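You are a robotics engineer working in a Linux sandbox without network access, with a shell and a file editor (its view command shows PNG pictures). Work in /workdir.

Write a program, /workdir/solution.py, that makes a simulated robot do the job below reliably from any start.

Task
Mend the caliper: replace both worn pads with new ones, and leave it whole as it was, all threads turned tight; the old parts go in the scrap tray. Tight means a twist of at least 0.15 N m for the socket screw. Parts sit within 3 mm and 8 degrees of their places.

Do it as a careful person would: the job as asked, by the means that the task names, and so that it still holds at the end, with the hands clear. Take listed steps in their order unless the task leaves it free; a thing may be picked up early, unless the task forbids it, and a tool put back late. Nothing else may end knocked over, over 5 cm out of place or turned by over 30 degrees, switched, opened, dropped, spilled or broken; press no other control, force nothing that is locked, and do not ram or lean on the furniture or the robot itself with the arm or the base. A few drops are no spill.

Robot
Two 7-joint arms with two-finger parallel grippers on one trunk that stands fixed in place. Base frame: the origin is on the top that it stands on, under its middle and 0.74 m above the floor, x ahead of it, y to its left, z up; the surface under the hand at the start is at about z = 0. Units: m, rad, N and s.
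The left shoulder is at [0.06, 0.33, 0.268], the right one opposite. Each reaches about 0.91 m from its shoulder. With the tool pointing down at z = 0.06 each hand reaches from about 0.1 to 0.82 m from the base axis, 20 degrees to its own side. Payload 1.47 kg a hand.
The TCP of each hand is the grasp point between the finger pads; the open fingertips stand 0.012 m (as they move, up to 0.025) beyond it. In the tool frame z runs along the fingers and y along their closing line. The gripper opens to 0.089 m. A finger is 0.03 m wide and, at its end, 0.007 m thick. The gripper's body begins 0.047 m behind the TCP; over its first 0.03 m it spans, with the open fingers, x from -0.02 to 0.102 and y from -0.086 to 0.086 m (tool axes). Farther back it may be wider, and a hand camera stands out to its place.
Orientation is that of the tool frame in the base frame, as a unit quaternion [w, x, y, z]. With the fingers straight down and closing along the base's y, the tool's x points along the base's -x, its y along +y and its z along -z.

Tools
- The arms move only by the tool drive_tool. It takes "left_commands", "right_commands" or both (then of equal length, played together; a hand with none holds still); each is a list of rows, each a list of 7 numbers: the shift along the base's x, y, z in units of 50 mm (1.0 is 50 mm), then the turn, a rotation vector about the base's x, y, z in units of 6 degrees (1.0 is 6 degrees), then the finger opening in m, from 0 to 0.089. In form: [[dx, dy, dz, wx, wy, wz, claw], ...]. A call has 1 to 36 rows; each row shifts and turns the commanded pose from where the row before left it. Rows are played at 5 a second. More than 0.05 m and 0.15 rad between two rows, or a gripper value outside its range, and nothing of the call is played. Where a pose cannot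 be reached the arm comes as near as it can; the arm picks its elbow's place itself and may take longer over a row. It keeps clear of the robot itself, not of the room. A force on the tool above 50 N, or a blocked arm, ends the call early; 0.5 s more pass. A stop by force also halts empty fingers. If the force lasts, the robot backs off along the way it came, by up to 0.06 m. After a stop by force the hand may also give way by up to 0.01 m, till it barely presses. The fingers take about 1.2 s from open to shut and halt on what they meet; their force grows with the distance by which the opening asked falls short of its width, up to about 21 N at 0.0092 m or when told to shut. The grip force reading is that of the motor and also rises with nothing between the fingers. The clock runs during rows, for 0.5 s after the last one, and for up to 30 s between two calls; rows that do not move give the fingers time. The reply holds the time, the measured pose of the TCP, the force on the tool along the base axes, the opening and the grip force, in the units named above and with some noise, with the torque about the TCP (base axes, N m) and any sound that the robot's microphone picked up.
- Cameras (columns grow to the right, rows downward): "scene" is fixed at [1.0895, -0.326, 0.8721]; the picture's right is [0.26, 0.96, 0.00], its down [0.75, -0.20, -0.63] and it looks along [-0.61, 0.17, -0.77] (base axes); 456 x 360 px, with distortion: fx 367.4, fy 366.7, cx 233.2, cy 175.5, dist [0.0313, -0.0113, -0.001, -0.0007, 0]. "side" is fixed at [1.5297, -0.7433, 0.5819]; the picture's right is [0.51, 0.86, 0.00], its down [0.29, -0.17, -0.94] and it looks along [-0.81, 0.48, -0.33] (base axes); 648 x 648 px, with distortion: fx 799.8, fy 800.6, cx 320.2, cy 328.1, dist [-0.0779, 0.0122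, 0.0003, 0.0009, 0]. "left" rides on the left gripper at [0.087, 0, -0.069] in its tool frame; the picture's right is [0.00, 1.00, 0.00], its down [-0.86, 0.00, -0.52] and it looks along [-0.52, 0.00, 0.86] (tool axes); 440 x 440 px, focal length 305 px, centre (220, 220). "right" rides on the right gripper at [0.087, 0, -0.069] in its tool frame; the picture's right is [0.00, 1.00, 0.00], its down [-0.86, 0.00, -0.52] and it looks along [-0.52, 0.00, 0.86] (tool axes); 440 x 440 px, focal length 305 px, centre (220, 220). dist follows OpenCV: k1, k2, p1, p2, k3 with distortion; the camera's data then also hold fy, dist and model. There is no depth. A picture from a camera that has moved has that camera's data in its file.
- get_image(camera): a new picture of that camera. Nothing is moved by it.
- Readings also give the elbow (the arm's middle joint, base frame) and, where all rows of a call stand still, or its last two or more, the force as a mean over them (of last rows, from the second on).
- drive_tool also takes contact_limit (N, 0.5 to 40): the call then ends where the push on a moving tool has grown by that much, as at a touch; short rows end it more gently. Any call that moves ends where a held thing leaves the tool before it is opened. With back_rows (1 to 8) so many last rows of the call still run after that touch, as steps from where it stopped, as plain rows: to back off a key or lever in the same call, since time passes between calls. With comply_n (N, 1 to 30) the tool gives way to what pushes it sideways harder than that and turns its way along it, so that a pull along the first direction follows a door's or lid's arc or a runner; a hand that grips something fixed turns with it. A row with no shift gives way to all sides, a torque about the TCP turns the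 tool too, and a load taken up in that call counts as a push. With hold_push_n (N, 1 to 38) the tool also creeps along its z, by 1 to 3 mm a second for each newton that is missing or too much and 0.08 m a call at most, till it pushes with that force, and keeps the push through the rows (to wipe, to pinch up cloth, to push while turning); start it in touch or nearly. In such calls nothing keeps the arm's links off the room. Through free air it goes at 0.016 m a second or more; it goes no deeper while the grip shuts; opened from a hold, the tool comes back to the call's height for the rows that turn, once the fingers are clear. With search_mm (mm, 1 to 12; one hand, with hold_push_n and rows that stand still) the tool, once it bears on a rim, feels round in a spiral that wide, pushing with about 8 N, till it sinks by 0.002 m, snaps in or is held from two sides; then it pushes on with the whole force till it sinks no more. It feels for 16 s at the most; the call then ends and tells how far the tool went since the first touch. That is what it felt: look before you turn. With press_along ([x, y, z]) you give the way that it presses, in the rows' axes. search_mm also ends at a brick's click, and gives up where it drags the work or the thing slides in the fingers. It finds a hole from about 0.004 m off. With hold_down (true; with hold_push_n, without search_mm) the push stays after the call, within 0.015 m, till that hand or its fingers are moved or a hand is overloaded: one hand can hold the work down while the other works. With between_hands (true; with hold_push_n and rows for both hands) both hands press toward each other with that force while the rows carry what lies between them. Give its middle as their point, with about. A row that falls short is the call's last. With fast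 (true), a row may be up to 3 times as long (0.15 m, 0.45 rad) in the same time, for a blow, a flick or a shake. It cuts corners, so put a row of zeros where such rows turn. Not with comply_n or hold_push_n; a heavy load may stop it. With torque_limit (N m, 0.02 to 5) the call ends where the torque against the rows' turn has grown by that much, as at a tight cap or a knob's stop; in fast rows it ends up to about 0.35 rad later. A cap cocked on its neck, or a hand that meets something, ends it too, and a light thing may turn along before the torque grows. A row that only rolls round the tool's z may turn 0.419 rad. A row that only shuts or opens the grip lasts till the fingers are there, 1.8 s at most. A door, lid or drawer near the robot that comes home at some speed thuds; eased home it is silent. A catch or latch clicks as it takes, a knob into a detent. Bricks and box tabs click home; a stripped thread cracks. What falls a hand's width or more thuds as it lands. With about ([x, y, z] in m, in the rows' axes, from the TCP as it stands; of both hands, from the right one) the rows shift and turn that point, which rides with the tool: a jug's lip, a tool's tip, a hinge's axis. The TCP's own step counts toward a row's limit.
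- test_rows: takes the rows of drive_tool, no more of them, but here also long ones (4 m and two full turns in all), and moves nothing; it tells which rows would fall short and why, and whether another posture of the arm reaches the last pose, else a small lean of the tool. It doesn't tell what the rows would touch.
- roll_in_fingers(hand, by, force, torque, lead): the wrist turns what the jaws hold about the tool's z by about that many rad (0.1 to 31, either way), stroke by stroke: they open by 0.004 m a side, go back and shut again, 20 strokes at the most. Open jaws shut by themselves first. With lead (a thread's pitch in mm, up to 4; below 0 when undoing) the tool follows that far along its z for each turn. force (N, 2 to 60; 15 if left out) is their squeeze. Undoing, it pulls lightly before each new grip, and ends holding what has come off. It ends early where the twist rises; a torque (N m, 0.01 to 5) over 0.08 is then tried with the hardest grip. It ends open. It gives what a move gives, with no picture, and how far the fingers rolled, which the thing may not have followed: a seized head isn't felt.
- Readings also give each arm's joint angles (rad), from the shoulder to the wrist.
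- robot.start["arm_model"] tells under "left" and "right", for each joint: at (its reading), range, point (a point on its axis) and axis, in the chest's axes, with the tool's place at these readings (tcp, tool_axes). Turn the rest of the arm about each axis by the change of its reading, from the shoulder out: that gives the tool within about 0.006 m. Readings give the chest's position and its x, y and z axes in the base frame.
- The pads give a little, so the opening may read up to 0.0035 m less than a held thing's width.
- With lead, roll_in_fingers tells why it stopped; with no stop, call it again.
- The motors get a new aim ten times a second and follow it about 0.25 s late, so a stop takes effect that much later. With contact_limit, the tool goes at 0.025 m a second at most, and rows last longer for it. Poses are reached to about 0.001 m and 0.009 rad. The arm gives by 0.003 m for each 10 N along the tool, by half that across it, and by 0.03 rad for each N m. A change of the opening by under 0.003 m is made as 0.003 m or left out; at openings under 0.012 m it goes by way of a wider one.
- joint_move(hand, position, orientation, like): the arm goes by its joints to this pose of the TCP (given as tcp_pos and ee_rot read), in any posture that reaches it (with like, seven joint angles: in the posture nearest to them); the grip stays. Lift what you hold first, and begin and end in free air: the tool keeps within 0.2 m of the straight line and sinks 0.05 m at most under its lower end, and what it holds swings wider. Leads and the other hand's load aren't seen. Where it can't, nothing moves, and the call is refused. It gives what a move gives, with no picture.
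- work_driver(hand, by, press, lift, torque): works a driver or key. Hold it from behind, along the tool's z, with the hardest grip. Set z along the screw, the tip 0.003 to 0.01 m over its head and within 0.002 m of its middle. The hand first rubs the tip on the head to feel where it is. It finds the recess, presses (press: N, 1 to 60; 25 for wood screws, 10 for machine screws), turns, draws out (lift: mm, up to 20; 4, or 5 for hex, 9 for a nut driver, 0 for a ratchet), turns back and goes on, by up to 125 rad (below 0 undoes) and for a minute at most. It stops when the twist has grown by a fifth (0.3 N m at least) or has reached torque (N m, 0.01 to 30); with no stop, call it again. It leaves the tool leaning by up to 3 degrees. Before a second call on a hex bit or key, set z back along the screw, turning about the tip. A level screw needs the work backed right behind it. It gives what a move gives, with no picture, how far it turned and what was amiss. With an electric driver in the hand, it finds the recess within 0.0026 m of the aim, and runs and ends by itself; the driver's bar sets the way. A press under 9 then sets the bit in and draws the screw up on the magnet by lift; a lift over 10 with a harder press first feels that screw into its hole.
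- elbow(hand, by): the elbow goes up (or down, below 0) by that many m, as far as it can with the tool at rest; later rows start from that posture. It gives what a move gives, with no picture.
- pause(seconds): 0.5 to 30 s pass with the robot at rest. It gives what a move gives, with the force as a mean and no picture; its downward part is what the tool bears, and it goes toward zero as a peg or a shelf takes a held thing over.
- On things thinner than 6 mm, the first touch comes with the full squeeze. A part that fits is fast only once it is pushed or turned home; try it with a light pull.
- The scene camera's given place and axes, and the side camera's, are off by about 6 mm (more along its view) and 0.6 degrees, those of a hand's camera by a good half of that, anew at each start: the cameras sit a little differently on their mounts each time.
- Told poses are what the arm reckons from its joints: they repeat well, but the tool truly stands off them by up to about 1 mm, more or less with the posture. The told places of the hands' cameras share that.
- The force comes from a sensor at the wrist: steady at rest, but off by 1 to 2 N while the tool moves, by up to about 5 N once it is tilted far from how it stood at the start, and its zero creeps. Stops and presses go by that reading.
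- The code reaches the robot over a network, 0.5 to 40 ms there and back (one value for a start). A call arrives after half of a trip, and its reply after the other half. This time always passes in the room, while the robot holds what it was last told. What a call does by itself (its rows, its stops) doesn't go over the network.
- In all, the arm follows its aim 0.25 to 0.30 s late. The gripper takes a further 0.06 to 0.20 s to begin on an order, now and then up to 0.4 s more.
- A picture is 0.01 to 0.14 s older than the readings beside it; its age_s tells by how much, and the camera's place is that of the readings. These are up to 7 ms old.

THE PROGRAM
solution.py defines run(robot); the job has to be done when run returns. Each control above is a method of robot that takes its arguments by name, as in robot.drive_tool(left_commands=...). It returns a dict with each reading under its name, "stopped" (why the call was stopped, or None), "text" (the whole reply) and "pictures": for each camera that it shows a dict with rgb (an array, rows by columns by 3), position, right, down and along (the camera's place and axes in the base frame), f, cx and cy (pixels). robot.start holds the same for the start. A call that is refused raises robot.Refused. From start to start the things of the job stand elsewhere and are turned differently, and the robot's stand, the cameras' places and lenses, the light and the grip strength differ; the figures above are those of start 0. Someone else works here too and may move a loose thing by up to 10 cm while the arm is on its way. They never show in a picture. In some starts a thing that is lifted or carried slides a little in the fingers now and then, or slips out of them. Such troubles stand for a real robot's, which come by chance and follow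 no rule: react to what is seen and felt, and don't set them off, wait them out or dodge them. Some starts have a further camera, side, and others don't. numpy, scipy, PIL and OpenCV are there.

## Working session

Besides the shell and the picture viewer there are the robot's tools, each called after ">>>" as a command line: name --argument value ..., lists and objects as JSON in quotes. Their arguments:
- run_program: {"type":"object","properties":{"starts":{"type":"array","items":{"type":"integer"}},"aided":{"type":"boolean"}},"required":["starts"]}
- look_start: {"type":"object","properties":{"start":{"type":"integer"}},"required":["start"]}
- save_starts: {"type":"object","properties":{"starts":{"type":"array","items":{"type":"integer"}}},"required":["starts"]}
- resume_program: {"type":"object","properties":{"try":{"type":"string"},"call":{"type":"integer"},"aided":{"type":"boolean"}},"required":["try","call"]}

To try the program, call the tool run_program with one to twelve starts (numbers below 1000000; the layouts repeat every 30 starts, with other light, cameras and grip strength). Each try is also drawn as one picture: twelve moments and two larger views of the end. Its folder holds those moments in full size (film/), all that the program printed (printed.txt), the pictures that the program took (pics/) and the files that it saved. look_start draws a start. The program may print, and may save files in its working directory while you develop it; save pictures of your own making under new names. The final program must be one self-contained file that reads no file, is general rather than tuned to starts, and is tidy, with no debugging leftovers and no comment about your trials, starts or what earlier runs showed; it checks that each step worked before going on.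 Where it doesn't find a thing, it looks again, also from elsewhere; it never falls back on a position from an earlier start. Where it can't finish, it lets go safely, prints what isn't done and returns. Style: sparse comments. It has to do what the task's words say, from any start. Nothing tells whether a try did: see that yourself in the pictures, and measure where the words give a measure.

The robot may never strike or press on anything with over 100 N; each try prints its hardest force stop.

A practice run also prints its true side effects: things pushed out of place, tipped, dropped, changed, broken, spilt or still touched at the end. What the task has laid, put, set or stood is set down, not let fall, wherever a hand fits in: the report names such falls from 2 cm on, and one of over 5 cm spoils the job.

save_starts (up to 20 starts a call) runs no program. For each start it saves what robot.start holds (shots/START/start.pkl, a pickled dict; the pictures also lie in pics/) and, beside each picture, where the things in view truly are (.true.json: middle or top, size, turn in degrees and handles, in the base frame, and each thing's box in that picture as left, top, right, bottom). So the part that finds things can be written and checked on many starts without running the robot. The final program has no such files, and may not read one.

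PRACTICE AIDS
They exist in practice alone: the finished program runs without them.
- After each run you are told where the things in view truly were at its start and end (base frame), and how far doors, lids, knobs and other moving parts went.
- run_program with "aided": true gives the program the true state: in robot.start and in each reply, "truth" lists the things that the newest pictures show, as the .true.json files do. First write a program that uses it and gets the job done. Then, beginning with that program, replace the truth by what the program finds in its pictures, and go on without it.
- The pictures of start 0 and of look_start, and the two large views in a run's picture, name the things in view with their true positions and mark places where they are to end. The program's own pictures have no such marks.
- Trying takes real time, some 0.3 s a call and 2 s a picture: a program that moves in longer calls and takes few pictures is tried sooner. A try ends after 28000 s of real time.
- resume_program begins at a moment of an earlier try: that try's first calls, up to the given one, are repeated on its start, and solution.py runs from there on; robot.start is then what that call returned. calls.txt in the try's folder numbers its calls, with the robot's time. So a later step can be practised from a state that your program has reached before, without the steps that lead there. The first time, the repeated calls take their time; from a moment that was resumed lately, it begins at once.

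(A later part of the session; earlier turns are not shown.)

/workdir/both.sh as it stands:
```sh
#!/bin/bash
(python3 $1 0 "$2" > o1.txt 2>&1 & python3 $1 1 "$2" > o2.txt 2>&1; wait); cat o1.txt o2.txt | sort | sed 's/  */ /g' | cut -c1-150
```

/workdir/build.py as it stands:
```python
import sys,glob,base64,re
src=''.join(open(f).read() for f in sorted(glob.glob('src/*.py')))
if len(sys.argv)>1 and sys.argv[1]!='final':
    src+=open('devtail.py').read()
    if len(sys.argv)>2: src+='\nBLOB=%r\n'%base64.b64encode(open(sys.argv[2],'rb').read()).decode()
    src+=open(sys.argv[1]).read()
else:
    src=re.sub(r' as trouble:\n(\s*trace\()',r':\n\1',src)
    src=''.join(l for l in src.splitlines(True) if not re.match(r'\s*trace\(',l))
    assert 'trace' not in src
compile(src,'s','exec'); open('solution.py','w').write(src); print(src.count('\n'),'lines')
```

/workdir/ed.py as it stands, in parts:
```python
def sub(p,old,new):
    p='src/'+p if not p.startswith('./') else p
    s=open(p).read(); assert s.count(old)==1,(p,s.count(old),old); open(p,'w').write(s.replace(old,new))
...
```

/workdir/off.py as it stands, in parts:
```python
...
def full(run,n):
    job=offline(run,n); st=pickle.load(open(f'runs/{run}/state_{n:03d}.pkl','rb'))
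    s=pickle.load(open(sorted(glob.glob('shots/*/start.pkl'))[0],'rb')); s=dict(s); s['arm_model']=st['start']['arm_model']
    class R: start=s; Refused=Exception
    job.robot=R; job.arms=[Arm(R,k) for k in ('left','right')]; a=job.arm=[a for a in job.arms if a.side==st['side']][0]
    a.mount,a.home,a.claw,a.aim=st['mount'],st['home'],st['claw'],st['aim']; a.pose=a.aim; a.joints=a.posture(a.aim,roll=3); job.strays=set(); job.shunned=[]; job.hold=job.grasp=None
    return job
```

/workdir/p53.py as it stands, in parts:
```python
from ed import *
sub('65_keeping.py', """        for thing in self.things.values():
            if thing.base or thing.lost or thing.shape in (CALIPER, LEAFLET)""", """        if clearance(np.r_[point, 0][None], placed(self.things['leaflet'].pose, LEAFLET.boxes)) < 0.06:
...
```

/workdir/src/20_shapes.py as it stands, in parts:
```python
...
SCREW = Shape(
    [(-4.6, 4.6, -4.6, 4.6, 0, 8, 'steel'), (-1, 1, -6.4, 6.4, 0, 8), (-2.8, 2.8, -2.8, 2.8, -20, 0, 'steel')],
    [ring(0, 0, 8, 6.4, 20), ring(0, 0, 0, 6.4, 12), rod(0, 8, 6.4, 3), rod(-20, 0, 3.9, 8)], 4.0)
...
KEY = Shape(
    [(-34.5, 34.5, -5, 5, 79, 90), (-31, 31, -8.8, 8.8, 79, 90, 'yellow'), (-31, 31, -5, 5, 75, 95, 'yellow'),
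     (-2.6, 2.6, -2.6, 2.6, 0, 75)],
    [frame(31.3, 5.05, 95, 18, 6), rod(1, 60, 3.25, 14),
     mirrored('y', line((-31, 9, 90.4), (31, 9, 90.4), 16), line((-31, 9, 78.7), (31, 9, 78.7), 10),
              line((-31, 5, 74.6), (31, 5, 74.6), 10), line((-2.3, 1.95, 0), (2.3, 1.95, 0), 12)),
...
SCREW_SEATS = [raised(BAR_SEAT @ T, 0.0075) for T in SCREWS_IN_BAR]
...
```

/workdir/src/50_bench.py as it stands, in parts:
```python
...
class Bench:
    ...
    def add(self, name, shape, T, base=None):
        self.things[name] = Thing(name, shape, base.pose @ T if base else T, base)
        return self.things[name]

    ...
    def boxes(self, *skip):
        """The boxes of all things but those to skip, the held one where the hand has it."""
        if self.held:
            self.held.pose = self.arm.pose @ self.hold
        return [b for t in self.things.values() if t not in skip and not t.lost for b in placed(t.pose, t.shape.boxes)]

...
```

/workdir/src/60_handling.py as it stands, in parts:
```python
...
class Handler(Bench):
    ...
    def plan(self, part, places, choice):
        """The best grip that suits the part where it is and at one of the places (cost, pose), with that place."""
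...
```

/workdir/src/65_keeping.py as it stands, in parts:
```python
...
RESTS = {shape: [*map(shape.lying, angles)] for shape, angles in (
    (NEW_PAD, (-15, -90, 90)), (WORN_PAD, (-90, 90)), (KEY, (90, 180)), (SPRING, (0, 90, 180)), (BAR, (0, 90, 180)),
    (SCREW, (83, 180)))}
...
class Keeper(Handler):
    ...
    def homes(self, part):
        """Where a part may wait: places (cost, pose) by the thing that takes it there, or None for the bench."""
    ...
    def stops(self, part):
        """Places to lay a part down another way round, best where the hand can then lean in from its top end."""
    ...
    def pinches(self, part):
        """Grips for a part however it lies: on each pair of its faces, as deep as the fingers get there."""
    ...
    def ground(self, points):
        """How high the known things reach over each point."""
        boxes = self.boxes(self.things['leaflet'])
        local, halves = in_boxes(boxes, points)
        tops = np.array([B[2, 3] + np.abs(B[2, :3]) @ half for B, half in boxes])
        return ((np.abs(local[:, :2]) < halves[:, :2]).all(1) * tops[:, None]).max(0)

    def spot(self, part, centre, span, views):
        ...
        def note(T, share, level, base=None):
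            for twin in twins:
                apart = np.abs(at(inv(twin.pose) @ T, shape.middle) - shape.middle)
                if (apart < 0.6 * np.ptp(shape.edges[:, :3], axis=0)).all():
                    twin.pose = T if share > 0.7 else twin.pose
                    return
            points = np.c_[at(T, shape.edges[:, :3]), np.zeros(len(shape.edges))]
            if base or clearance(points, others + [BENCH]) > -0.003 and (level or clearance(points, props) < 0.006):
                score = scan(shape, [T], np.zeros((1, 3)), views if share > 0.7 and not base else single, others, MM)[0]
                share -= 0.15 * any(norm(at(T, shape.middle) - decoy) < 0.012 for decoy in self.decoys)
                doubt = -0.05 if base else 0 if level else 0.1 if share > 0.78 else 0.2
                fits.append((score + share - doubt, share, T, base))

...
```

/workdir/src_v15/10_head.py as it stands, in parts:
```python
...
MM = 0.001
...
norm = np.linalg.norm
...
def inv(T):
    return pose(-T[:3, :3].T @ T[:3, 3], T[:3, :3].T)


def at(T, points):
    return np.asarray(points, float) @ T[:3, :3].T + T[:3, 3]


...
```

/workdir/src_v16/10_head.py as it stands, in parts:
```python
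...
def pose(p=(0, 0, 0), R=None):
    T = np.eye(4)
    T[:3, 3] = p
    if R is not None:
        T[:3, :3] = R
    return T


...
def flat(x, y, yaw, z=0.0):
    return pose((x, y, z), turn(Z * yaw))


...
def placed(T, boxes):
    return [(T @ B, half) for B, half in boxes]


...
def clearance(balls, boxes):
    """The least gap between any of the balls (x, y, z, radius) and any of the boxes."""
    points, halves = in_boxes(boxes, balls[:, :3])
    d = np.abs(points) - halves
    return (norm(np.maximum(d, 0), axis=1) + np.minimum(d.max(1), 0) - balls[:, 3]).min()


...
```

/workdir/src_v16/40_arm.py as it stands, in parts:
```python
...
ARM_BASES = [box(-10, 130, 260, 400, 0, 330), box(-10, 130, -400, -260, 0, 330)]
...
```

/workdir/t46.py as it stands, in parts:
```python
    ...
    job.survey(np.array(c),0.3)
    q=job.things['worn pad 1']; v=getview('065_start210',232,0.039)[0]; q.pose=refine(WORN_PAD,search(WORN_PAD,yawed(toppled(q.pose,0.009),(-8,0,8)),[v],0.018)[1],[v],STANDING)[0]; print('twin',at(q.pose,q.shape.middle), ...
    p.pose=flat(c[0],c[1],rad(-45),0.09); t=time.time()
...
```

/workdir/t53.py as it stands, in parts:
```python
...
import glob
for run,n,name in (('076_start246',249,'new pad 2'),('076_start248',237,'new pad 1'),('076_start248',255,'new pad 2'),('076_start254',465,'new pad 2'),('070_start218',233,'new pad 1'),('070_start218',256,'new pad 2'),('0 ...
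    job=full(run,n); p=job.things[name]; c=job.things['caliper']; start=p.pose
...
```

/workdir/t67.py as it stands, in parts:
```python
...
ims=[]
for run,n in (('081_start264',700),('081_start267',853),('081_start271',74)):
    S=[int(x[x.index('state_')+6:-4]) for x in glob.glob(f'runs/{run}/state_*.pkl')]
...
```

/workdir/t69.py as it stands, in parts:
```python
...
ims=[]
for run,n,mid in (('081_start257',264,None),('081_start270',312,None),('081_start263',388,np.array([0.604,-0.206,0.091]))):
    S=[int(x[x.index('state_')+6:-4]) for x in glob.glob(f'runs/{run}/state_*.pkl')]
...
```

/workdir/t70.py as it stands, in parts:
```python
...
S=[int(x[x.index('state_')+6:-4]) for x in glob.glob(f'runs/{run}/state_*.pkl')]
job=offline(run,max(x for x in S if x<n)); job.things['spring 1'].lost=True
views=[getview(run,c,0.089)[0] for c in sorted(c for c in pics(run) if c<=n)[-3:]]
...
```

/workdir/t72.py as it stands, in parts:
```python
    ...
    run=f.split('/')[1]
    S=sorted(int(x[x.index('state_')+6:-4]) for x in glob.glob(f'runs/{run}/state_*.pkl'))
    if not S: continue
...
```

```bash
cd /workdir && python3 - <<'EOF'
from ed import *
sub('65_keeping.py', "share -= 0.15 * any(norm(at(T, shape.middle) - decoy) < 0.012 for decoy in self.decoys)", "share -= 0.15 * any(norm(at(T, shape.middle) - decoy) < 0.012 for decoy in self.decoys if not base)")
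EOF
cat > t73.py <<'EOF'
from off import *
rng=np.random.default_rng(int(sys.argv[1])); name=sys.argv[2]
runs=['081_start267','081_start264','081_start265','081_start266','081_start270','081_start272','081_start273','081_start277'][int(sys.argv[1])::2]
for run in runs:
    S=sorted(int(x[x.index('state_')+6:-4]) for x in glob.glob(f'runs/{run}/state_*.pkl'))
    job=full(run,S[{'screw 1':13,'spring 1':10,'key':0,'worn pad 1':6,'new pad 1':8,'bar':12}[name]]); cal=job.things['caliper']
    part=job.things.get(name) or job.add(name,SCREW,SCREW_SEATS[0],cal); part.base=None; part.lost=True; others=job.boxes()+ARM_BASES; part.lost=False
    sh=part.shape; pts=lambda T:np.c_[at(T,sh.edges[:,:3]),np.zeros(len(sh.edges))]
    mid=(cal.pose[:3,3]*0.6+job.things['leaflet'].pose[:3,3]*0.4)*[1,1,0]; out=[]
    while len(out)<8:
        T=flat(*(mid[:2]+rng.normal(0,0.07,2)),rng.uniform(0,6.3))@RESTS[sh][0 if sh in (KEY,SCREW) else rng.integers(len(RESTS[sh]))]; a=rng.uniform(0,6.3); d=np.array([np.cos(a),np.sin(a),0])*MM
        if clearance(pts(T),others)<MM or job.ground(at(T,sh.middle)[None])[0]>0 or at(inv(job.things['leaflet'].pose)@T,sh.middle)[1]>-0.092: continue
        for k in range(150):
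            if clearance(pts(pose(d)@T),others)<0.5*MM: break
            T=pose(d)@T
        else: continue
        part.pose=T; t=time.time(); near=min((t for t in job.things.values() if t is not part),key=lambda t:clearance(pts(T),placed(t.pose,t.shape.boxes)))
        pin=job.pinches(part); g,P=job.plan(part,sum(job.homes(part).values(),job.stops(part)),pin)
        out.append(f"{near.name[:4]}:{'NONE%d'%len(pin) if g is None else '%.0f/%.1f'%(g.width*1000,g.cost)}")
    print(run[9:],*out,flush=True)
EOF
export OMP_NUM_THREADS=1; time ./both.sh t73.py 'screw 1'
```

```text
264 cali:13/1.3 cali:13/1.2 cali:13/1.4 cali:28/5.6 tray:13/1.3 leaf:28/5.3 cali:8/4.0 leaf:8/4.0
265 cali:NONE0 leaf:8/4.1 leaf:8/4.0 leaf:28/5.3 leaf:13/1.0 cali:8/4.4 cali:8/4.0 cali:13/1.3
266 cali:28/5.8 cali:13/1.1 cali:13/1.3 cali:13/1.4 cali:13/1.3 leaf:8/4.4 cali:NONE0 cali:13/1.3
267 leaf:13/1.0 leaf:13/1.3 hold:NONE0 leaf:8/4.1 cali:NONE10 leaf:13/1.0 leaf:13/0.4 rack:13/1.3
270 cali:8/4.3 cali:28/5.3 leaf:28/5.6 leaf:13/1.0 leaf:13/1.3 cali:13/1.6 leaf:13/1.6 leaf:28/5.3
272 hold:13/0.4 leaf:NONE0 tray:13/0.6 cali:13/1.3 hold:8/4.0 hold:8/4.0 cali:NONE2 cali:8/4.1
273 leaf:28/5.3 leaf:13/1.3 leaf:28/5.6 leaf:13/1.0 leaf:28/5.7 cali:8/4.5 leaf:NONE0 cali:NONE0
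277 cali:28/5.6 leaf:8/4.3 cali:13/1.3 leaf:13/1.1 tray:8/4.0 leaf:13/1.3 cali:8/4.0 leaf:28/5.3
real	1m22.915s
user	2m19.007s
sys	0m20.343s
```

```bash
cd /workdir && sed -i 's/while len(out)<8/while len(out)<5/' t73.py; export OMP_NUM_THREADS=1; for n in key 'worn pad 1' 'new pad 1' 'spring 1' bar; do echo $n $(timeout 110 ./both.sh t73.py "$n" | tr ' ' '\n' | grep : | sed -E 's/:[0-9]+\/.*/:ok/; s/.*:ok/ok/' | sort | uniq -c); done
```

```text
key 40 ok
worn pad 1 1 bar:NONE0 39 ok
new pad 1 40 ok
spring 1
bar 1 cali:NONE54 1 leaf:NONE0 38 ok
```

```bash
cd /workdir && pkill -f t73.py; python3 build.py e17.py && rm -rf src_v17 && cp -r src src_v17 && awk 'length>125' solution.py | grep -v trace | head -20
```

```text
2172 lines
                    starts.append(scan(shape, tumbled(shape, top, [rest], 6), grid(X, Y, 0.051, 0.003), views, blur=1.5 * MM))
        if isinstance(x, str) and x.startswith('stopped in row'): x = x[:70].replace('the force on the tool changed by as m', 'TOUCH')
            ex = [l for l in r['text'].split('\n') if l and not l.startswith(('left_', 'right_', 'chest', 't:', 'stops so far', 'hardest press', 'left joints', 'right joints'))]
              seats={t.name: [(b.name, T) for b, T in t.seats] for t in job.things.values()}, lost=[t.name for t in job.things.values() if t.lost], held=job.held and job.held.name, hold=job.hold, grasp=tuple(getattr(job, 'grasp', ()) or ()), tag=tag,
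              start={k: (v if k != 'pictures' else dict.fromkeys(v)) for k, v in job.robot.start.items() if k in ('arm_model', 'pictures')})
        t.seats = [(job.things[b], T) for b, T in st['seats'][t.name]] if 'seats' in st else [(t.base, inv(t.base.pose) @ t.pose)] if t.base else []
    rng = _D['rng'] = np.random.default_rng(int(abs(robot.start['left_tcp_pos'][0]) * 1e4 + abs(robot.start['pictures']['scene']['position'][0]) * 1e6))
```

>>> run_program --starts '[274,278,279,280,281,282,283,285,286,287,288,289]'

```text
start 274: the program ran to its end; ended at 1181 s after 587 calls; force stops 0; side effects: none; picture: runs/082_start274/film.png
truly, at the start (base frame, m): new brake pad middle [0.334, -0.019, 0.04], turned 78.0 degrees; pad spring middle [0.512, 0.195, 0.099], turned 45.0 degrees; new brake pad middle [0.286, -0.009, 0.04], turned 78.0 degrees; pad spring middle [0.478, 0.229, 0.099], turned 45.0 degrees; retaining bar middle [0.495, 0.212, 0.119], turned 45.0 degrees; socket screw middle [0.536, 0.171, 0.114], turned 45.0 degrees; socket screw middle [0.454, 0.253, 0.114], turned 45.0 degrees; worn pad middle [0.511, 0.196, 0.072], turned 45.0 degrees; worn pad middle [0.479, 0.228, 0.072], turned -135.0 degrees; scrap tray top [0.745, 0.432, 0.004], turned 23.0 degrees; leaflet middle [0.302, 0.542, 0.133], turned 26.0 degrees; brake caliper middle [0.495, 0.212, 0.072], turned 45.0 degrees; pad holder middle [0.312, -0.015, 0.013], turned 78.0 degrees; scrap tray middle [0.745, 0.432, 0.015], turned 23.0 degrees; hex key middle [0.159, 0.162, 0.054], turned 138.0 degrees
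truly, at the end (base frame, m): new brake pad middle [0.508, 0.198, 0.072], turned 45.0 degrees; pad spring middle [0.512, 0.195, 0.099], turned 45.0 degrees; new brake pad middle [0.481, 0.226, 0.072], turned -135.0 degrees; pad spring middle [0.479, 0.229, 0.099], turned 45.0 degrees; retaining bar middle [0.495, 0.212, 0.119], turned 45.0 degrees; socket screw middle [0.536, 0.171, 0.114], turned -175.0 degrees; socket screw middle [0.454, 0.253, 0.114], turned -174.0 degrees; worn pad middle [0.76, 0.396, 0.009], turned 23.0 degrees; worn pad middle [0.734, 0.458, 0.009], turned -159.0 degrees; scrap tray top [0.745, 0.432, 0.004], turned 23.0 degrees; hex key middle [0.161, 0.166, 0.054], turned 139.0 degrees; key holder middle [0.185, 0.192, 0.018], turned 48.0 degrees; pad holder middle [0.311, -0.014, 0.013], turned 78.0 degrees; brake caliper middle [0.495, 0.212, 0.072], turned 45.0 degrees; leaflet middle [0.302, 0.542, 0.133], turned 26.0 degrees
[161 346s] FORCED DROP bar [0.4485 0.287  0.1689]
[162 348s] TROUBLE the bar has slipped out of the fingers
[311 606s] FORCED DROP spring 1 [0.5726 0.3394 0.1209]
[312 609s] TROUBLE the spring 1 has slipped out of the fingers
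[398 744s] FORCED DROP key [0.3054 0.1819 0.196 ]
[399 746s] TROUBLE the key has slipped out of the fingers
ALL DONE

start 278: the program ran to its end; ended at 1581 s after 832 calls; force stops 0; side effects: none; picture: runs/082_start278/film.png
truly, at the start (base frame, m): new brake pad middle [0.806, -0.334, 0.04], turned 167.0 degrees; pad spring middle [0.583, -0.124, 0.099], turned 135.0 degrees; new brake pad middle [0.795, -0.382, 0.04], turned 167.0 degrees; pad spring middle [0.549, -0.158, 0.099], turned 135.0 degrees; retaining bar middle [0.566, -0.141, 0.119], turned 135.0 degrees; socket screw middle [0.607, -0.1, 0.114], turned 135.0 degrees; socket screw middle [0.525, -0.182, 0.114], turned 135.0 degrees; worn pad middle [0.582, -0.125, 0.072], turned 135.0 degrees; worn pad middle [0.55, -0.157, 0.072], turned -45.0 degrees; scrap tray top [0.344, -0.03, 0.004], turned 170.0 degrees; leaflet middle [0.393, -0.462, 0.133], turned 141.0 degrees; scrap tray middle [0.344, -0.03, 0.015], turned 170.0 degrees; hex key middle [0.637, -0.441, 0.054], turned -123.0 degrees; brake caliper middle [0.566, -0.141, 0.072], turned 135.0 degrees; key holder middle [0.608, -0.422, 0.018], turned 147.0 degrees
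truly, at the end (base frame, m): new brake pad middle [0.579, -0.128, 0.072], turned 135.0 degrees; pad spring middle [0.583, -0.125, 0.099], turned 135.0 degrees; new brake pad middle [0.552, -0.155, 0.072], turned -45.0 degrees; pad spring middle [0.549, -0.158, 0.099], turned 135.0 degrees; retaining bar middle [0.566, -0.142, 0.119], turned 135.0 degrees; socket screw middle [0.607, -0.1, 0.114], turned -136.0 degrees; socket screw middle [0.525, -0.182, 0.114], turned -92.0 degrees; worn pad middle [0.301, -0.022, 0.009], turned -100.0 degrees; worn pad middle [0.371, -0.034, 0.009], turned 79.0 degrees; scrap tray top [0.344, -0.03, 0.004], turned 170.0 degrees; hex key middle [0.633, -0.44, 0.054], turned 57.0 degrees; key holder middle [0.603, -0.42, 0.018], turned 146.0 degrees; leaflet middle [0.391, -0.466, 0.133], turned 142.0 degrees; pad holder middle [0.802, -0.359, 0.013], turned 167.0 degrees; brake caliper middle [0.566, -0.141, 0.072], turned 135.0 degrees
[156 334s] FORCED DROP bar [ 0.3864 -0.2223  0.142 ]
[157 336s] TROUBLE the bar has slipped out of the fingers
[197 413s] FORCED DROP spring 2 [ 0.506  -0.3019  0.1417]
[198 415s] TROUBLE the spring 2 has slipped out of the fingers
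[357 681s] FORCED DROP key [ 0.607  -0.248   0.2331]
[358 683s] TROUBLE the key has slipped out of the fingers
[479 918s] TROUBLE the screw 1 is not in the bar
[616 1185s] TROUBLE the screw 2 is not in the bar
ALL DONE

start 279: the program ran to its end; ended at 2789 s after 1445 calls; force stops 0; side effects: none; picture: runs/082_start279/film.png
truly, at the start (base frame, m): new brake pad middle [0.714, -0.298, 0.04], turned 144.0 degrees; pad spring middle [0.583, -0.124, 0.099], turned 135.0 degrees; new brake pad middle [0.685, -0.338, 0.04], turned 144.0 degrees; pad spring middle [0.549, -0.158, 0.099], turned 135.0 degrees; retaining bar middle [0.566, -0.141, 0.119], turned 135.0 degrees; socket screw middle [0.607, -0.1, 0.114], turned 135.0 degrees; socket screw middle [0.525, -0.182, 0.114], turned 135.0 degrees; worn pad middle [0.581, -0.126, 0.072], turned 135.0 degrees; worn pad middle [0.55, -0.157, 0.072], turned -45.0 degrees; scrap tray top [0.33, 0.045, 0.004], turned 142.0 degrees; leaflet middle [0.358, -0.438, 0.133], turned 143.0 degrees; hex key middle [0.665, -0.438, 0.054], turned -125.0 degrees; brake caliper middle [0.566, -0.141, 0.072], turned 135.0 degrees; key holder middle [0.637, -0.418, 0.018], turned 145.0 degrees; scrap tray middle [0.33, 0.045, 0.015], turned 142.0 degrees; pad holder middle [0.7, -0.317, 0.013], turned 144.0 degrees
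truly, at the end (base frame, m): new brake pad middle [0.578, -0.127, 0.072], turned 135.0 degrees; pad spring middle [0.581, -0.124, 0.099], turned 135.0 degrees; new brake pad middle [0.551, -0.154, 0.072], turned -45.0 degrees; pad spring middle [0.549, -0.157, 0.099], turned 135.0 degrees; retaining bar middle [0.566, -0.141, 0.119], turned 135.0 degrees; socket screw middle [0.606, -0.1, 0.115], turned 12.0 degrees; socket screw middle [0.524, -0.182, 0.114], turned -139.0 degrees; worn pad middle [0.361, 0.02, 0.009], turned 52.0 degrees; worn pad middle [0.298, 0.07, 0.009], turned 51.0 degrees; scrap tray top [0.33, 0.045, 0.004], turned 142.0 degrees; hex key middle [0.663, -0.439, 0.054], turned 54.0 degrees; key holder middle [0.636, -0.42, 0.018], turned 144.0 degrees; pad holder middle [0.698, -0.316, 0.013], turned 143.0 degrees; leaflet middle [0.358, -0.438, 0.133], turned 143.0 degrees; brake caliper middle [0.565, -0.141, 0.072], turned 135.0 degrees
[172 357s] FORCED DROP bar [ 0.4043 -0.2411  0.1421]
[173 359s] TROUBLE the bar has slipped out of the fingers
[286 560s] FORCED DROP new pad 2 [ 0.6855 -0.3357  0.1755]
[287 562s] TROUBLE the new pad 2 has slipped out of the fingers
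[455 967s] FORCED DROP key [ 0.6357 -0.3345  0.1969]
[456 969s] TROUBLE the key has slipped out of the fingers
[601 1272s] TROUBLE the screw 2 is not in the bar
[755 1532s] TROUBLE the screw 2 does not come free
[861 1717s] TROUBLE the screw 2 could not be gripped
[1012 1984s] TROUBLE the screw 2 does not come free
[1065 2085s] TROUBLE the screw 2 could not be gripped
ALL DONE

start 280: the program ran to its end; ended at 1332 s after 668 calls; force stops 0; side effects: none; picture: runs/082_start280/film.png
truly, at the start (base frame, m): new brake pad middle [0.804, -0.301, 0.04], turned 147.0 degrees; pad spring middle [0.583, -0.124, 0.099], turned 135.0 degrees; new brake pad middle [0.778, -0.342, 0.04], turned 147.0 degrees; pad spring middle [0.549, -0.158, 0.099], turned 135.0 degrees; retaining bar middle [0.566, -0.141, 0.119], turned 135.0 degrees; socket screw middle [0.607, -0.1, 0.114], turned 135.0 degrees; socket screw middle [0.525, -0.182, 0.114], turned 135.0 degrees; worn pad middle [0.582, -0.125, 0.072], turned 135.0 degrees; worn pad middle [0.55, -0.157, 0.072], turned -45.0 degrees; scrap tray top [0.246, 0.06, 0.004], turned 128.0 degrees; leaflet middle [0.363, -0.47, 0.133], turned 147.0 degrees; brake caliper middle [0.566, -0.141, 0.072], turned 135.0 degrees; scrap tray middle [0.246, 0.06, 0.015], turned 128.0 degrees
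truly, at the end (base frame, m): new brake pad middle [0.58, -0.128, 0.072], turned 135.0 degrees; pad spring middle [0.583, -0.124, 0.099], turned 135.0 degrees; new brake pad middle [0.552, -0.155, 0.072], turned -45.0 degrees; pad spring middle [0.55, -0.158, 0.099], turned 135.0 degrees; retaining bar middle [0.566, -0.142, 0.119], turned 135.0 degrees; socket screw middle [0.607, -0.1, 0.114], turned 102.0 degrees; socket screw middle [0.525, -0.182, 0.114], turned -133.0 degrees; worn pad middle [0.266, 0.035, 0.009], turned -142.0 degrees; worn pad middle [0.221, 0.092, 0.009], turned 37.0 degrees; scrap tray top [0.246, 0.06, 0.004], turned 128.0 degrees; hex key middle [0.732, -0.49, 0.054], turned -109.0 degrees; key holder middle [0.699, -0.479, 0.018], turned 161.0 degrees; pad holder middle [0.792, -0.321, 0.013], turned 147.0 degrees; leaflet middle [0.363, -0.47, 0.133], turned 147.0 degrees; brake caliper middle [0.566, -0.141, 0.072], turned 135.0 degrees
[162 348s] FORCED DROP spring 1 [ 0.4058 -0.2018  0.0605]
[163 350s] TROUBLE the spring 1 has slipped out of the fingers
[242 513s] FORCED DROP spring 2 [ 0.3861 -0.1809  0.1397]
[243 516s] TROUBLE the spring 2 has slipped out of the fingers
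[379 745s] FORCED DROP bar [ 0.434  -0.068   0.1168]
[380 747s] TROUBLE the bar has slipped out of the fingers
[462 892s] TROUBLE the screw 1 is not in the bar
ALL DONE

start 281: the program ran to its end; ended at 1582 s after 814 calls; force stops 0; side effects: none; picture: runs/082_start281/film.png
truly, at the start (base frame, m): new brake pad middle [0.791, -0.253, 0.04], turned 135.0 degrees; pad spring middle [0.583, -0.124, 0.099], turned 135.0 degrees; new brake pad middle [0.756, -0.287, 0.04], turned 135.0 degrees; pad spring middle [0.549, -0.158, 0.099], turned 135.0 degrees; retaining bar middle [0.566, -0.141, 0.119], turned 135.0 degrees; socket screw middle [0.607, -0.1, 0.114], turned 135.0 degrees; socket screw middle [0.525, -0.182, 0.114], turned 135.0 degrees; worn pad middle [0.582, -0.125, 0.072], turned 135.0 degrees; worn pad middle [0.55, -0.157, 0.072], turned -45.0 degrees; scrap tray top [0.248, 0.05, 0.004], turned 102.0 degrees; leaflet middle [0.362, -0.462, 0.133], turned 126.0 degrees; hex key middle [0.702, -0.408, 0.054], turned -105.0 degrees; key holder middle [0.669, -0.399, 0.018], turned 165.0 degrees; brake caliper middle [0.566, -0.141, 0.072], turned 135.0 degrees; scrap tray middle [0.248, 0.05, 0.015], turned 102.0 degrees
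truly, at the end (base frame, m): new brake pad middle [0.579, -0.127, 0.072], turned 135.0 degrees; pad spring middle [0.583, -0.125, 0.099], turned -45.0 degrees; new brake pad middle [0.552, -0.155, 0.072], turned -45.0 degrees; pad spring middle [0.55, -0.158, 0.099], turned 135.0 degrees; retaining bar middle [0.566, -0.141, 0.119], turned 135.0 degrees; socket screw middle [0.607, -0.1, 0.114], turned 100.0 degrees; socket screw middle [0.525, -0.182, 0.114], turned 83.0 degrees; worn pad middle [0.28, 0.057, 0.009], turned -78.0 degrees; worn pad middle [0.206, 0.041, 0.009], turned 102.0 degrees; scrap tray top [0.248, 0.05, 0.004], turned 102.0 degrees; hex key middle [0.708, -0.41, 0.054], turned 75.0 degrees; key holder middle [0.673, -0.4, 0.018], turned 165.0 degrees; pad holder middle [0.774, -0.266, 0.013], turned 136.0 degrees; brake caliper middle [0.566, -0.141, 0.072], turned 135.0 degrees; leaflet middle [0.362, -0.462, 0.133], turned 126.0 degrees
[33 52s] TROUBLE the key has slipped out of the fingers
[291 623s] FORCED DROP bar [ 0.3455 -0.1026  0.1039]
[292 625s] TROUBLE the bar has slipped out of the fingers
[317 678s] FORCED DROP spring 1 [ 0.4046 -0.2217  0.1395]
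[318 680s] TROUBLE the spring 1 has slipped out of the fingers
[472 968s] FORCED DROP new pad 1 [ 0.7361 -0.2185  0.1884]
[473 970s] TROUBLE the new pad 1 has slipped out of the fingers
[605 1166s] TROUBLE the spring 1 does not go into its place
ALL DONE

start 282: the program ran to its end; ended at 2330 s after 1231 calls; force stops 0; side effects: none; picture: runs/082_start282/film.png
truly, at the start (base frame, m): new brake pad middle [0.772, -0.414, 0.04], turned 118.0 degrees; pad spring middle [0.512, -0.195, 0.099], turned 135.0 degrees; new brake pad middle [0.729, -0.438, 0.04], turned 118.0 degrees; pad spring middle [0.478, -0.229, 0.099], turned 135.0 degrees; retaining bar middle [0.495, -0.212, 0.119], turned 135.0 degrees; socket screw middle [0.536, -0.171, 0.114], turned 135.0 degrees; socket screw middle [0.454, -0.253, 0.114], turned 135.0 degrees; worn pad middle [0.511, -0.196, 0.072], turned 135.0 degrees; worn pad middle [0.479, -0.228, 0.072], turned -45.0 degrees; scrap tray top [0.166, -0.051, 0.004], turned 138.0 degrees; leaflet middle [0.353, -0.497, 0.133], turned 135.0 degrees; hex key middle [0.607, -0.529, 0.054], turned -165.0 degrees; key holder middle [0.598, -0.495, 0.018], turned 105.0 degrees; brake caliper middle [0.495, -0.212, 0.072], turned 135.0 degrees
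truly, at the end (base frame, m): new brake pad middle [0.508, -0.198, 0.072], turned 135.0 degrees; pad spring middle [0.511, -0.194, 0.099], turned 135.0 degrees; new brake pad middle [0.482, -0.225, 0.072], turned -45.0 degrees; pad spring middle [0.478, -0.228, 0.099], turned -45.0 degrees; retaining bar middle [0.496, -0.211, 0.119], turned 135.0 degrees; socket screw middle [0.536, -0.171, 0.114], turned 147.0 degrees; socket screw middle [0.454, -0.253, 0.114], turned -54.0 degrees; worn pad middle [0.188, -0.071, 0.009], turned -132.0 degrees; worn pad middle [0.133, -0.023, 0.009], turned 48.0 degrees; scrap tray top [0.166, -0.051, 0.004], turned 138.0 degrees; hex key middle [0.604, -0.527, 0.054], turned -166.0 degrees; key holder middle [0.598, -0.495, 0.018], turned 104.0 degrees; pad holder middle [0.75, -0.426, 0.013], turned 118.0 degrees; leaflet middle [0.353, -0.497, 0.133], turned 135.0 degrees; brake caliper middle [0.495, -0.212, 0.072], turned 135.0 degrees
[189 414s] FORCED DROP bar [ 0.315  -0.1129  0.1036]
[190 416s] TROUBLE the bar has slipped out of the fingers
[237 500s] FORCED DROP spring 2 [ 0.6347 -0.3326  0.0497]
[238 502s] TROUBLE the spring 2 has slipped out of the fingers
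[337 691s] FORCED DROP new pad 1 [ 0.511  -0.1957  0.1843]
[338 693s] TROUBLE the new pad 1 has slipped out of the fingers
[506 992s] TROUBLE the screw 1 is not in its place
[878 1700s] TROUBLE the screw 2 is not in the bar
ALL DONE

start 283: the program ran to its end; ended at 1252 s after 672 calls; force stops 0; side effects: none; picture: runs/082_start283/film.png
truly, at the start (base frame, m): new brake pad middle [0.462, 0.578, 0.04], turned -105.0 degrees; pad spring middle [0.266, 0.441, 0.099], turned -135.0 degrees; new brake pad middle [0.51, 0.566, 0.04], turned -105.0 degrees; pad spring middle [0.3, 0.407, 0.099], turned -135.0 degrees; retaining bar middle [0.283, 0.424, 0.119], turned -135.0 degrees; socket screw middle [0.242, 0.465, 0.114], turned -135.0 degrees; socket screw middle [0.324, 0.383, 0.114], turned -135.0 degrees; worn pad middle [0.267, 0.44, 0.072], turned -135.0 degrees; worn pad middle [0.299, 0.408, 0.072], turned 45.0 degrees; scrap tray top [0.156, 0.123, 0.004], turned -143.0 degrees; leaflet middle [0.59, 0.193, 0.133], turned -127.0 degrees
truly, at the end (base frame, m): new brake pad middle [0.462, 0.578, 0.04], turned -105.0 degrees; pad spring middle [0.266, 0.441, 0.099], turned -135.0 degrees; new brake pad middle [0.51, 0.566, 0.04], turned -105.0 degrees; pad spring middle [0.439, 0.413, 0.006], turned -129.0 degrees; retaining bar middle [0.405, 0.284, 0.01], turned -75.0 degrees; socket screw middle [0.348, 0.27, 0.014], turned -54.0 degrees; socket screw middle [0.46, 0.299, 0.014], turned 38.0 degrees; worn pad middle [0.267, 0.44, 0.072], turned -135.0 degrees; worn pad middle [0.299, 0.408, 0.072], turned 45.0 degrees; scrap tray top [0.156, 0.123, 0.004], turned -143.0 degrees; brake caliper middle [0.283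, 0.424, 0.072], turned -135.0 degrees; pad holder middle [0.484, 0.573, 0.013], turned -105.0 degrees; key holder middle [0.627, 0.535, 0.018], turned -133.0 degrees; hex key middle [0.65, 0.562, 0.054], turned -42.0 degrees; leaflet middle [0.59, 0.193, 0.133], turned -127.0 degrees; scrap tray middle [0.156, 0.123, 0.015], turned -143.0 degrees
[237 504s] FORCED DROP spring 1 [0.4296 0.4044 0.154 ]
[238 506s] TROUBLE the spring 1 has slipped out of the fingers
[344 713s] TROUBLE the spring 1 could not be gripped
[592 1142s] TROUBLE the spring 1 is not where it was
[669 1252s] TROUBLE the spring 1 could not be gripped
^^^^^^^^^^^^^^^^^^^^^^^^^^^^^
  File "solution.py", line 1234, in take
    self.lose(part, 'could not be gripped')
    ~~~~~~~~~^^^^^^^^^^^^^^^^^^^^^^^^^^^^^^
  File "solution.py", line 908, in lose
    raise Trouble(f'the {part.name} {reason}')
<run_path>.Trouble: the spring 1 could not be gripped

start 285: the program ran to its end; ended at 4539 s after 2690 calls; force stops 1, the hardest at 50 N; side effects: none; picture: runs/082_start285/film.png
truly, at the start (base frame, m): new brake pad middle [0.466, -0.072, 0.04], turned 39.0 degrees; pad spring middle [0.583, 0.125, 0.099], turned 45.0 degrees; new brake pad middle [0.436, -0.034, 0.04], turned 39.0 degrees; pad spring middle [0.549, 0.159, 0.099], turned 45.0 degrees; retaining bar middle [0.566, 0.142, 0.119], turned 45.0 degrees; socket screw middle [0.607, 0.101, 0.114], turned 45.0 degrees; socket screw middle [0.525, 0.183, 0.114], turned 45.0 degrees; worn pad middle [0.581, 0.126, 0.072], turned 45.0 degrees; worn pad middle [0.55, 0.157, 0.072], turned -135.0 degrees; scrap tray top [0.782, 0.37, 0.004], turned 22.0 degrees; hex key middle [0.257, 0.056, 0.054], turned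 156.0 degrees; pad holder middle [0.452, -0.054, 0.013], turned 39.0 degrees; leaflet middle [0.411, 0.437, 0.133], turned 27.0 degrees; key holder middle [0.271, 0.088, 0.018], turned 66.0 degrees; brake caliper middle [0.566, 0.142, 0.072], turned 45.0 degrees
truly, at the end (base frame, m): new brake pad middle [0.579, 0.128, 0.072], turned 45.0 degrees; pad spring middle [0.582, 0.125, 0.099], turned 45.0 degrees; new brake pad middle [0.551, 0.155, 0.072], turned -135.0 degrees; pad spring middle [0.549, 0.158, 0.099], turned 45.0 degrees; retaining bar middle [0.565, 0.142, 0.119], turned 45.0 degrees; socket screw middle [0.524, 0.182, 0.114], turned 66.0 degrees; socket screw middle [0.606, 0.101, 0.114], turned 24.0 degrees; worn pad middle [0.82, 0.387, 0.009], turned 112.0 degrees; worn pad middle [0.759, 0.361, 0.009], turned -68.0 degrees; scrap tray top [0.782, 0.37, 0.004], turned 22.0 degrees; hex key middle [0.252, 0.058, 0.054], turned 155.0 degrees; key holder middle [0.267, 0.092, 0.018], turned 64.0 degrees; pad holder middle [0.45, -0.054, 0.013], turned 40.0 degrees; brake caliper middle [0.565, 0.142, 0.072], turned 45.0 degrees; leaflet middle [0.411, 0.437, 0.133], turned 27.0 degrees
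[160 336s] FORCED DROP bar [0.5654 0.142  0.2313]
[161 338s] TROUBLE the bar has slipped out of the fingers
[317 599s] FORCED DROP new pad 2 [0.5109 0.0961 0.2069]
[318 601s] TROUBLE the new pad 2 has slipped out of the fingers
[418 819s] FORCED DROP spring 2 [0.4244 0.0699 0.1186]
[419 822s] TROUBLE the spring 2 has slipped out of the fingers
[523 991s] TROUBLE the screw 1 is not in the bar
[652 1214s] TROUBLE the arm was stopped: stopped in row 2 (left hand): the force on the tool passed its limit at 50 N (the readings are from after the stop); the commanded pose is now the measured one
[1374 2348s] TROUBLE the screw 1 could not be stood up again
[2192 3700s] TROUBLE the screw 2 is not in the bar
ALL DONE

start 286: the program ran to its end; ended at 1973 s after 957 calls; force stops 1, the hardest at 56 N; side effects: none; picture: runs/082_start286/film.png
truly, at the start (base frame, m): new brake pad middle [0.275, -0.014, 0.04], turned 42.0 degrees; pad spring middle [0.512, 0.195, 0.099], turned 45.0 degrees; new brake pad middle [0.242, 0.022, 0.04], turned 42.0 degrees; pad spring middle [0.478, 0.229, 0.099], turned 45.0 degrees; retaining bar middle [0.495, 0.212, 0.119], turned 45.0 degrees; socket screw middle [0.536, 0.171, 0.114], turned 45.0 degrees; socket screw middle [0.454, 0.253, 0.114], turned 45.0 degrees; worn pad middle [0.511, 0.196, 0.072], turned 45.0 degrees; worn pad middle [0.479, 0.228, 0.072], turned -135.0 degrees; scrap tray top [0.635, 0.504, 0.004], turned 79.0 degrees; leaflet middle [0.305, 0.529, 0.133], turned 40.0 degrees; brake caliper middle [0.495, 0.212, 0.072], turned 45.0 degrees; pad holder middle [0.26, 0.003, 0.013], turned 42.0 degrees; scrap tray middle [0.635, 0.504, 0.015], turned 79.0 degrees; hex key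 middle [0.186, 0.172, 0.054], turned 171.0 degrees
truly, at the end (base frame, m): new brake pad middle [0.136, -0.087, 0.008], turned 101.0 degrees; pad spring middle [0.483, 0.418, 0.009], turned 121.0 degrees; new brake pad middle [0.234, 0.017, 0.039], turned 41.0 degrees; pad spring middle [0.614, 0.352, 0.009], turned 135.0 degrees; retaining bar middle [0.395, 0.333, 0.01], turned 135.0 degrees; socket screw middle [0.436, 0.373, 0.014], turned -83.0 degrees; socket screw middle [0.353, 0.291, 0.014], turned -14.0 degrees; worn pad middle [0.644, 0.54, 0.009], turned 168.0 degrees; worn pad middle [0.629, 0.475, 0.009], turned -12.0 degrees; scrap tray top [0.635, 0.504, 0.004], turned 79.0 degrees; pad holder middle [0.253, -0.003, 0.013], turned 41.0 degrees; hex key middle [0.186, 0.173, 0.054], turned 170.0 degrees; key holder middle [0.191, 0.207, 0.018], turned 81.0 degrees; brake caliper middle [0.495, 0.212, 0.072], turned 45.0 degrees
[175 367s] FORCED DROP spring 1 [0.6165 0.3527 0.141 ]
[176 369s] TROUBLE the spring 1 has slipped out of the fingers
[293 578s] FORCED DROP new pad 1 [0.4499 0.1385 0.2114]
[294 581s] TROUBLE the new pad 1 has slipped out of the fingers
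[377 732s] TROUBLE the new pad 1 could not be gripped
^^^^^^^^^^^^^^^^^^^^^^^^^^^^
  File "solution.py", line 1234, in take
    self.lose(part, 'could not be gripped')
    ~~~~~~~~~^^^^^^^^^^^^^^^^^^^^^^^^^^^^^^
  File "solution.py", line 908, in lose
    raise Trouble(f'the {part.name} {reason}')
<run_path>.Trouble: the new pad 1 could not be gripped

start 287: the program ran to its end; ended at 1680 s after 861 calls; force stops 0; side effects: none; picture: runs/082_start287/film.png
truly, at the start (base frame, m): new brake pad middle [0.261, -0.02, 0.04], turned 32.0 degrees; pad spring middle [0.512, 0.195, 0.099], turned 45.0 degrees; new brake pad middle [0.235, 0.022, 0.04], turned 32.0 degrees; pad spring middle [0.478, 0.229, 0.099], turned 45.0 degrees; retaining bar middle [0.495, 0.212, 0.119], turned 45.0 degrees; socket screw middle [0.536, 0.171, 0.114], turned 45.0 degrees; socket screw middle [0.454, 0.253, 0.114], turned 45.0 degrees; worn pad middle [0.511, 0.196, 0.072], turned 45.0 degrees; worn pad middle [0.479, 0.228, 0.072], turned -135.0 degrees; scrap tray top [0.605, 0.467, 0.004], turned 46.0 degrees; leaflet middle [0.312, 0.539, 0.133], turned 60.0 degrees; brake caliper middle [0.495, 0.212, 0.072], turned 45.0 degrees; pad holder middle [0.249, 0.0, 0.013], turned 32.0 degrees; scrap tray middle [0.605, 0.467, 0.015], turned 46.0 degrees
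truly, at the end (base frame, m): new brake pad middle [0.509, 0.198, 0.072], turned 45.0 degrees; pad spring middle [0.512, 0.195, 0.099], turned 45.0 degrees; new brake pad middle [0.482, 0.226, 0.072], turned -135.0 degrees; pad spring middle [0.479, 0.23, 0.099], turned 45.0 degrees; retaining bar middle [0.496, 0.212, 0.119], turned 45.0 degrees; socket screw middle [0.536, 0.171, 0.114], turned -119.0 degrees; socket screw middle [0.454, 0.253, 0.114], turned 125.0 degrees; worn pad middle [0.585, 0.486, 0.009], turned 47.0 degrees; worn pad middle [0.585, 0.486, 0.018], turned -133.0 degrees; scrap tray top [0.605, 0.467, 0.004], turned 46.0 degrees; hex key middle [0.148, 0.098, 0.054], turned 134.0 degrees; key holder middle [0.175, 0.123, 0.018], turned 44.0 degrees; pad holder middle [0.248, 0.0, 0.013], turned 31.0 degrees; brake caliper middle [0.495, 0.212, 0.072], turned 45.0 degrees
[33 55s] FORCED DROP key [0.3521 0.2053 0.2178]
[34 57s] TROUBLE the key has slipped out of the fingers
[225 373s] TROUBLE the key is not in its place
[279 502s] TROUBLE there is no clear way for the arm
[486 982s] FORCED DROP bar [0.448  0.2975 0.1612]
[487 984s] TROUBLE the bar has slipped out of the fingers
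[531 1068s] TROUBLE there is no room to set the spring 1 down as it is held
[694 1324s] FORCED DROP key [0.2946 0.1418 0.1914]
[695 1326s] TROUBLE the key has slipped out of the fingers
ALL DONE

start 288: the program ran to its end; ended at 1314 s after 646 calls; force stops 0; side effects: none; picture: runs/082_start288/film.png
truly, at the start (base frame, m): new brake pad middle [0.778, -0.368, 0.04], turned 122.0 degrees; pad spring middle [0.512, -0.195, 0.099], turned 135.0 degrees; new brake pad middle [0.737, -0.394, 0.04], turned 122.0 degrees; pad spring middle [0.478, -0.229, 0.099], turned 135.0 degrees; retaining bar middle [0.495, -0.212, 0.119], turned 135.0 degrees; socket screw middle [0.536, -0.171, 0.114], turned 135.0 degrees; socket screw middle [0.454, -0.253, 0.114], turned 135.0 degrees; worn pad middle [0.511, -0.196, 0.072], turned 135.0 degrees; worn pad middle [0.479, -0.228, 0.072], turned -45.0 degrees; scrap tray top [0.227, -0.066, 0.004], turned 164.0 degrees; brake caliper middle [0.495, -0.212, 0.072], turned 135.0 degrees; leaflet middle [0.299, -0.537, 0.133], turned 121.0 degrees; scrap tray middle [0.227, -0.066, 0.015], turned 164.0 degrees
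truly, at the end (base frame, m): new brake pad middle [0.508, -0.198, 0.072], turned 135.0 degrees; pad spring middle [0.512, -0.194, 0.099], turned 135.0 degrees; new brake pad middle [0.481, -0.225, 0.072], turned -45.0 degrees; pad spring middle [0.478, -0.229, 0.099], turned -45.0 degrees; retaining bar middle [0.495, -0.211, 0.119], turned 135.0 degrees; socket screw middle [0.536, -0.171, 0.114], turned 59.0 degrees; socket screw middle [0.454, -0.253, 0.114], turned -90.0 degrees; worn pad middle [0.266, -0.077, 0.009], turned 73.0 degrees; worn pad middle [0.183, -0.053, 0.009], turned 73.0 degrees; scrap tray top [0.227, -0.066, 0.004], turned 164.0 degrees; hex key middle [0.713, -0.559, 0.054], turned 66.0 degrees; key holder middle [0.68, -0.546, 0.018], turned 156.0 degrees; pad holder middle [0.757, -0.38, 0.013], turned 123.0 degrees; leaflet middle [0.299, -0.537, 0.133], turned 121.0 degrees; brake caliper middle [0.495, -0.212, 0.072], turned 135.0 degrees
[206 441s] FORCED DROP bar [ 0.5742 -0.4132  0.1017]
[207 443s] TROUBLE the bar has slipped out of the fingers
[251 525s] FORCED DROP spring 2 [ 0.4669 -0.3341  0.1571]
[252 527s] TROUBLE the spring 2 has slipped out of the fingers
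[292 610s] TROUBLE the worn pad 2 has slipped out of the fingers
[333 693s] TROUBLE the new pad 1 has slipped out of the fingers
[437 866s] TROUBLE the bar has slipped out of the fingers
[484 945s] FORCED DROP key [ 0.6273 -0.4395  0.1907]
[485 947s] TROUBLE the key has slipped out of the fingers
ALL DONE

start 289: the program ran to its end; ended at 1455 s after 753 calls; force stops 0; side effects: none; picture: runs/082_start289/film.png
truly, at the start (base frame, m): new brake pad middle [0.767, -0.364, 0.04], turned 155.0 degrees; pad spring middle [0.583, -0.124, 0.099], turned 135.0 degrees; new brake pad middle [0.746, -0.409, 0.04], turned 155.0 degrees; pad spring middle [0.549, -0.158, 0.099], turned 135.0 degrees; retaining bar middle [0.566, -0.141, 0.119], turned 135.0 degrees; socket screw middle [0.607, -0.1, 0.114], turned 135.0 degrees; socket screw middle [0.525, -0.182, 0.114], turned 135.0 degrees; worn pad middle [0.582, -0.125, 0.072], turned 135.0 degrees; worn pad middle [0.55, -0.157, 0.072], turned -45.0 degrees; scrap tray top [0.309, 0.028, 0.004], turned 113.0 degrees; leaflet middle [0.344, -0.472, 0.133], turned 137.0 degrees; brake caliper middle [0.566, -0.141, 0.072], turned 135.0 degrees; scrap tray middle [0.309, 0.028, 0.015], turned 113.0 degrees; hex key middle [0.592, -0.47, 0.054], turned -133.0 degrees
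truly, at the end (base frame, m): new brake pad middle [0.58, -0.128, 0.072], turned 135.0 degrees; pad spring middle [0.583, -0.126, 0.099], turned -45.0 degrees; new brake pad middle [0.552, -0.155, 0.072], turned -45.0 degrees; pad spring middle [0.55, -0.159, 0.099], turned -46.0 degrees; retaining bar middle [0.565, -0.142, 0.119], turned 135.0 degrees; socket screw middle [0.607, -0.1, 0.114], turned -6.0 degrees; socket screw middle [0.525, -0.182, 0.114], turned -31.0 degrees; worn pad middle [0.324, -0.007, 0.009], turned 23.0 degrees; worn pad middle [0.293, 0.067, 0.009], turned 24.0 degrees; scrap tray top [0.309, 0.028, 0.004], turned 113.0 degrees; hex key middle [0.591, -0.468, 0.054], turned -133.0 degrees; key holder middle [0.566, -0.446, 0.018], turned 137.0 degrees; leaflet middle [0.344, -0.472, 0.133], turned 137.0 degrees; pad holder middle [0.757, -0.385, 0.013], turned 155.0 degrees; brake caliper middle [0.566, -0.141, 0.072], turned 135.0 degrees
[171 345s] FORCED DROP spring 1 [ 0.438  -0.1516  0.1589]
[172 347s] TROUBLE the spring 1 has slipped out of the fingers
[378 716s] FORCED DROP spring 1 [ 0.4781 -0.1381  0.1609]
[379 718s] TROUBLE the spring 1 has slipped out of the fingers
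[476 902s] FORCED DROP spring 2 [ 0.5628 -0.1962  0.2019]
[477 904s] TROUBLE the spring 2 has slipped out of the fingers
ALL DONE
```

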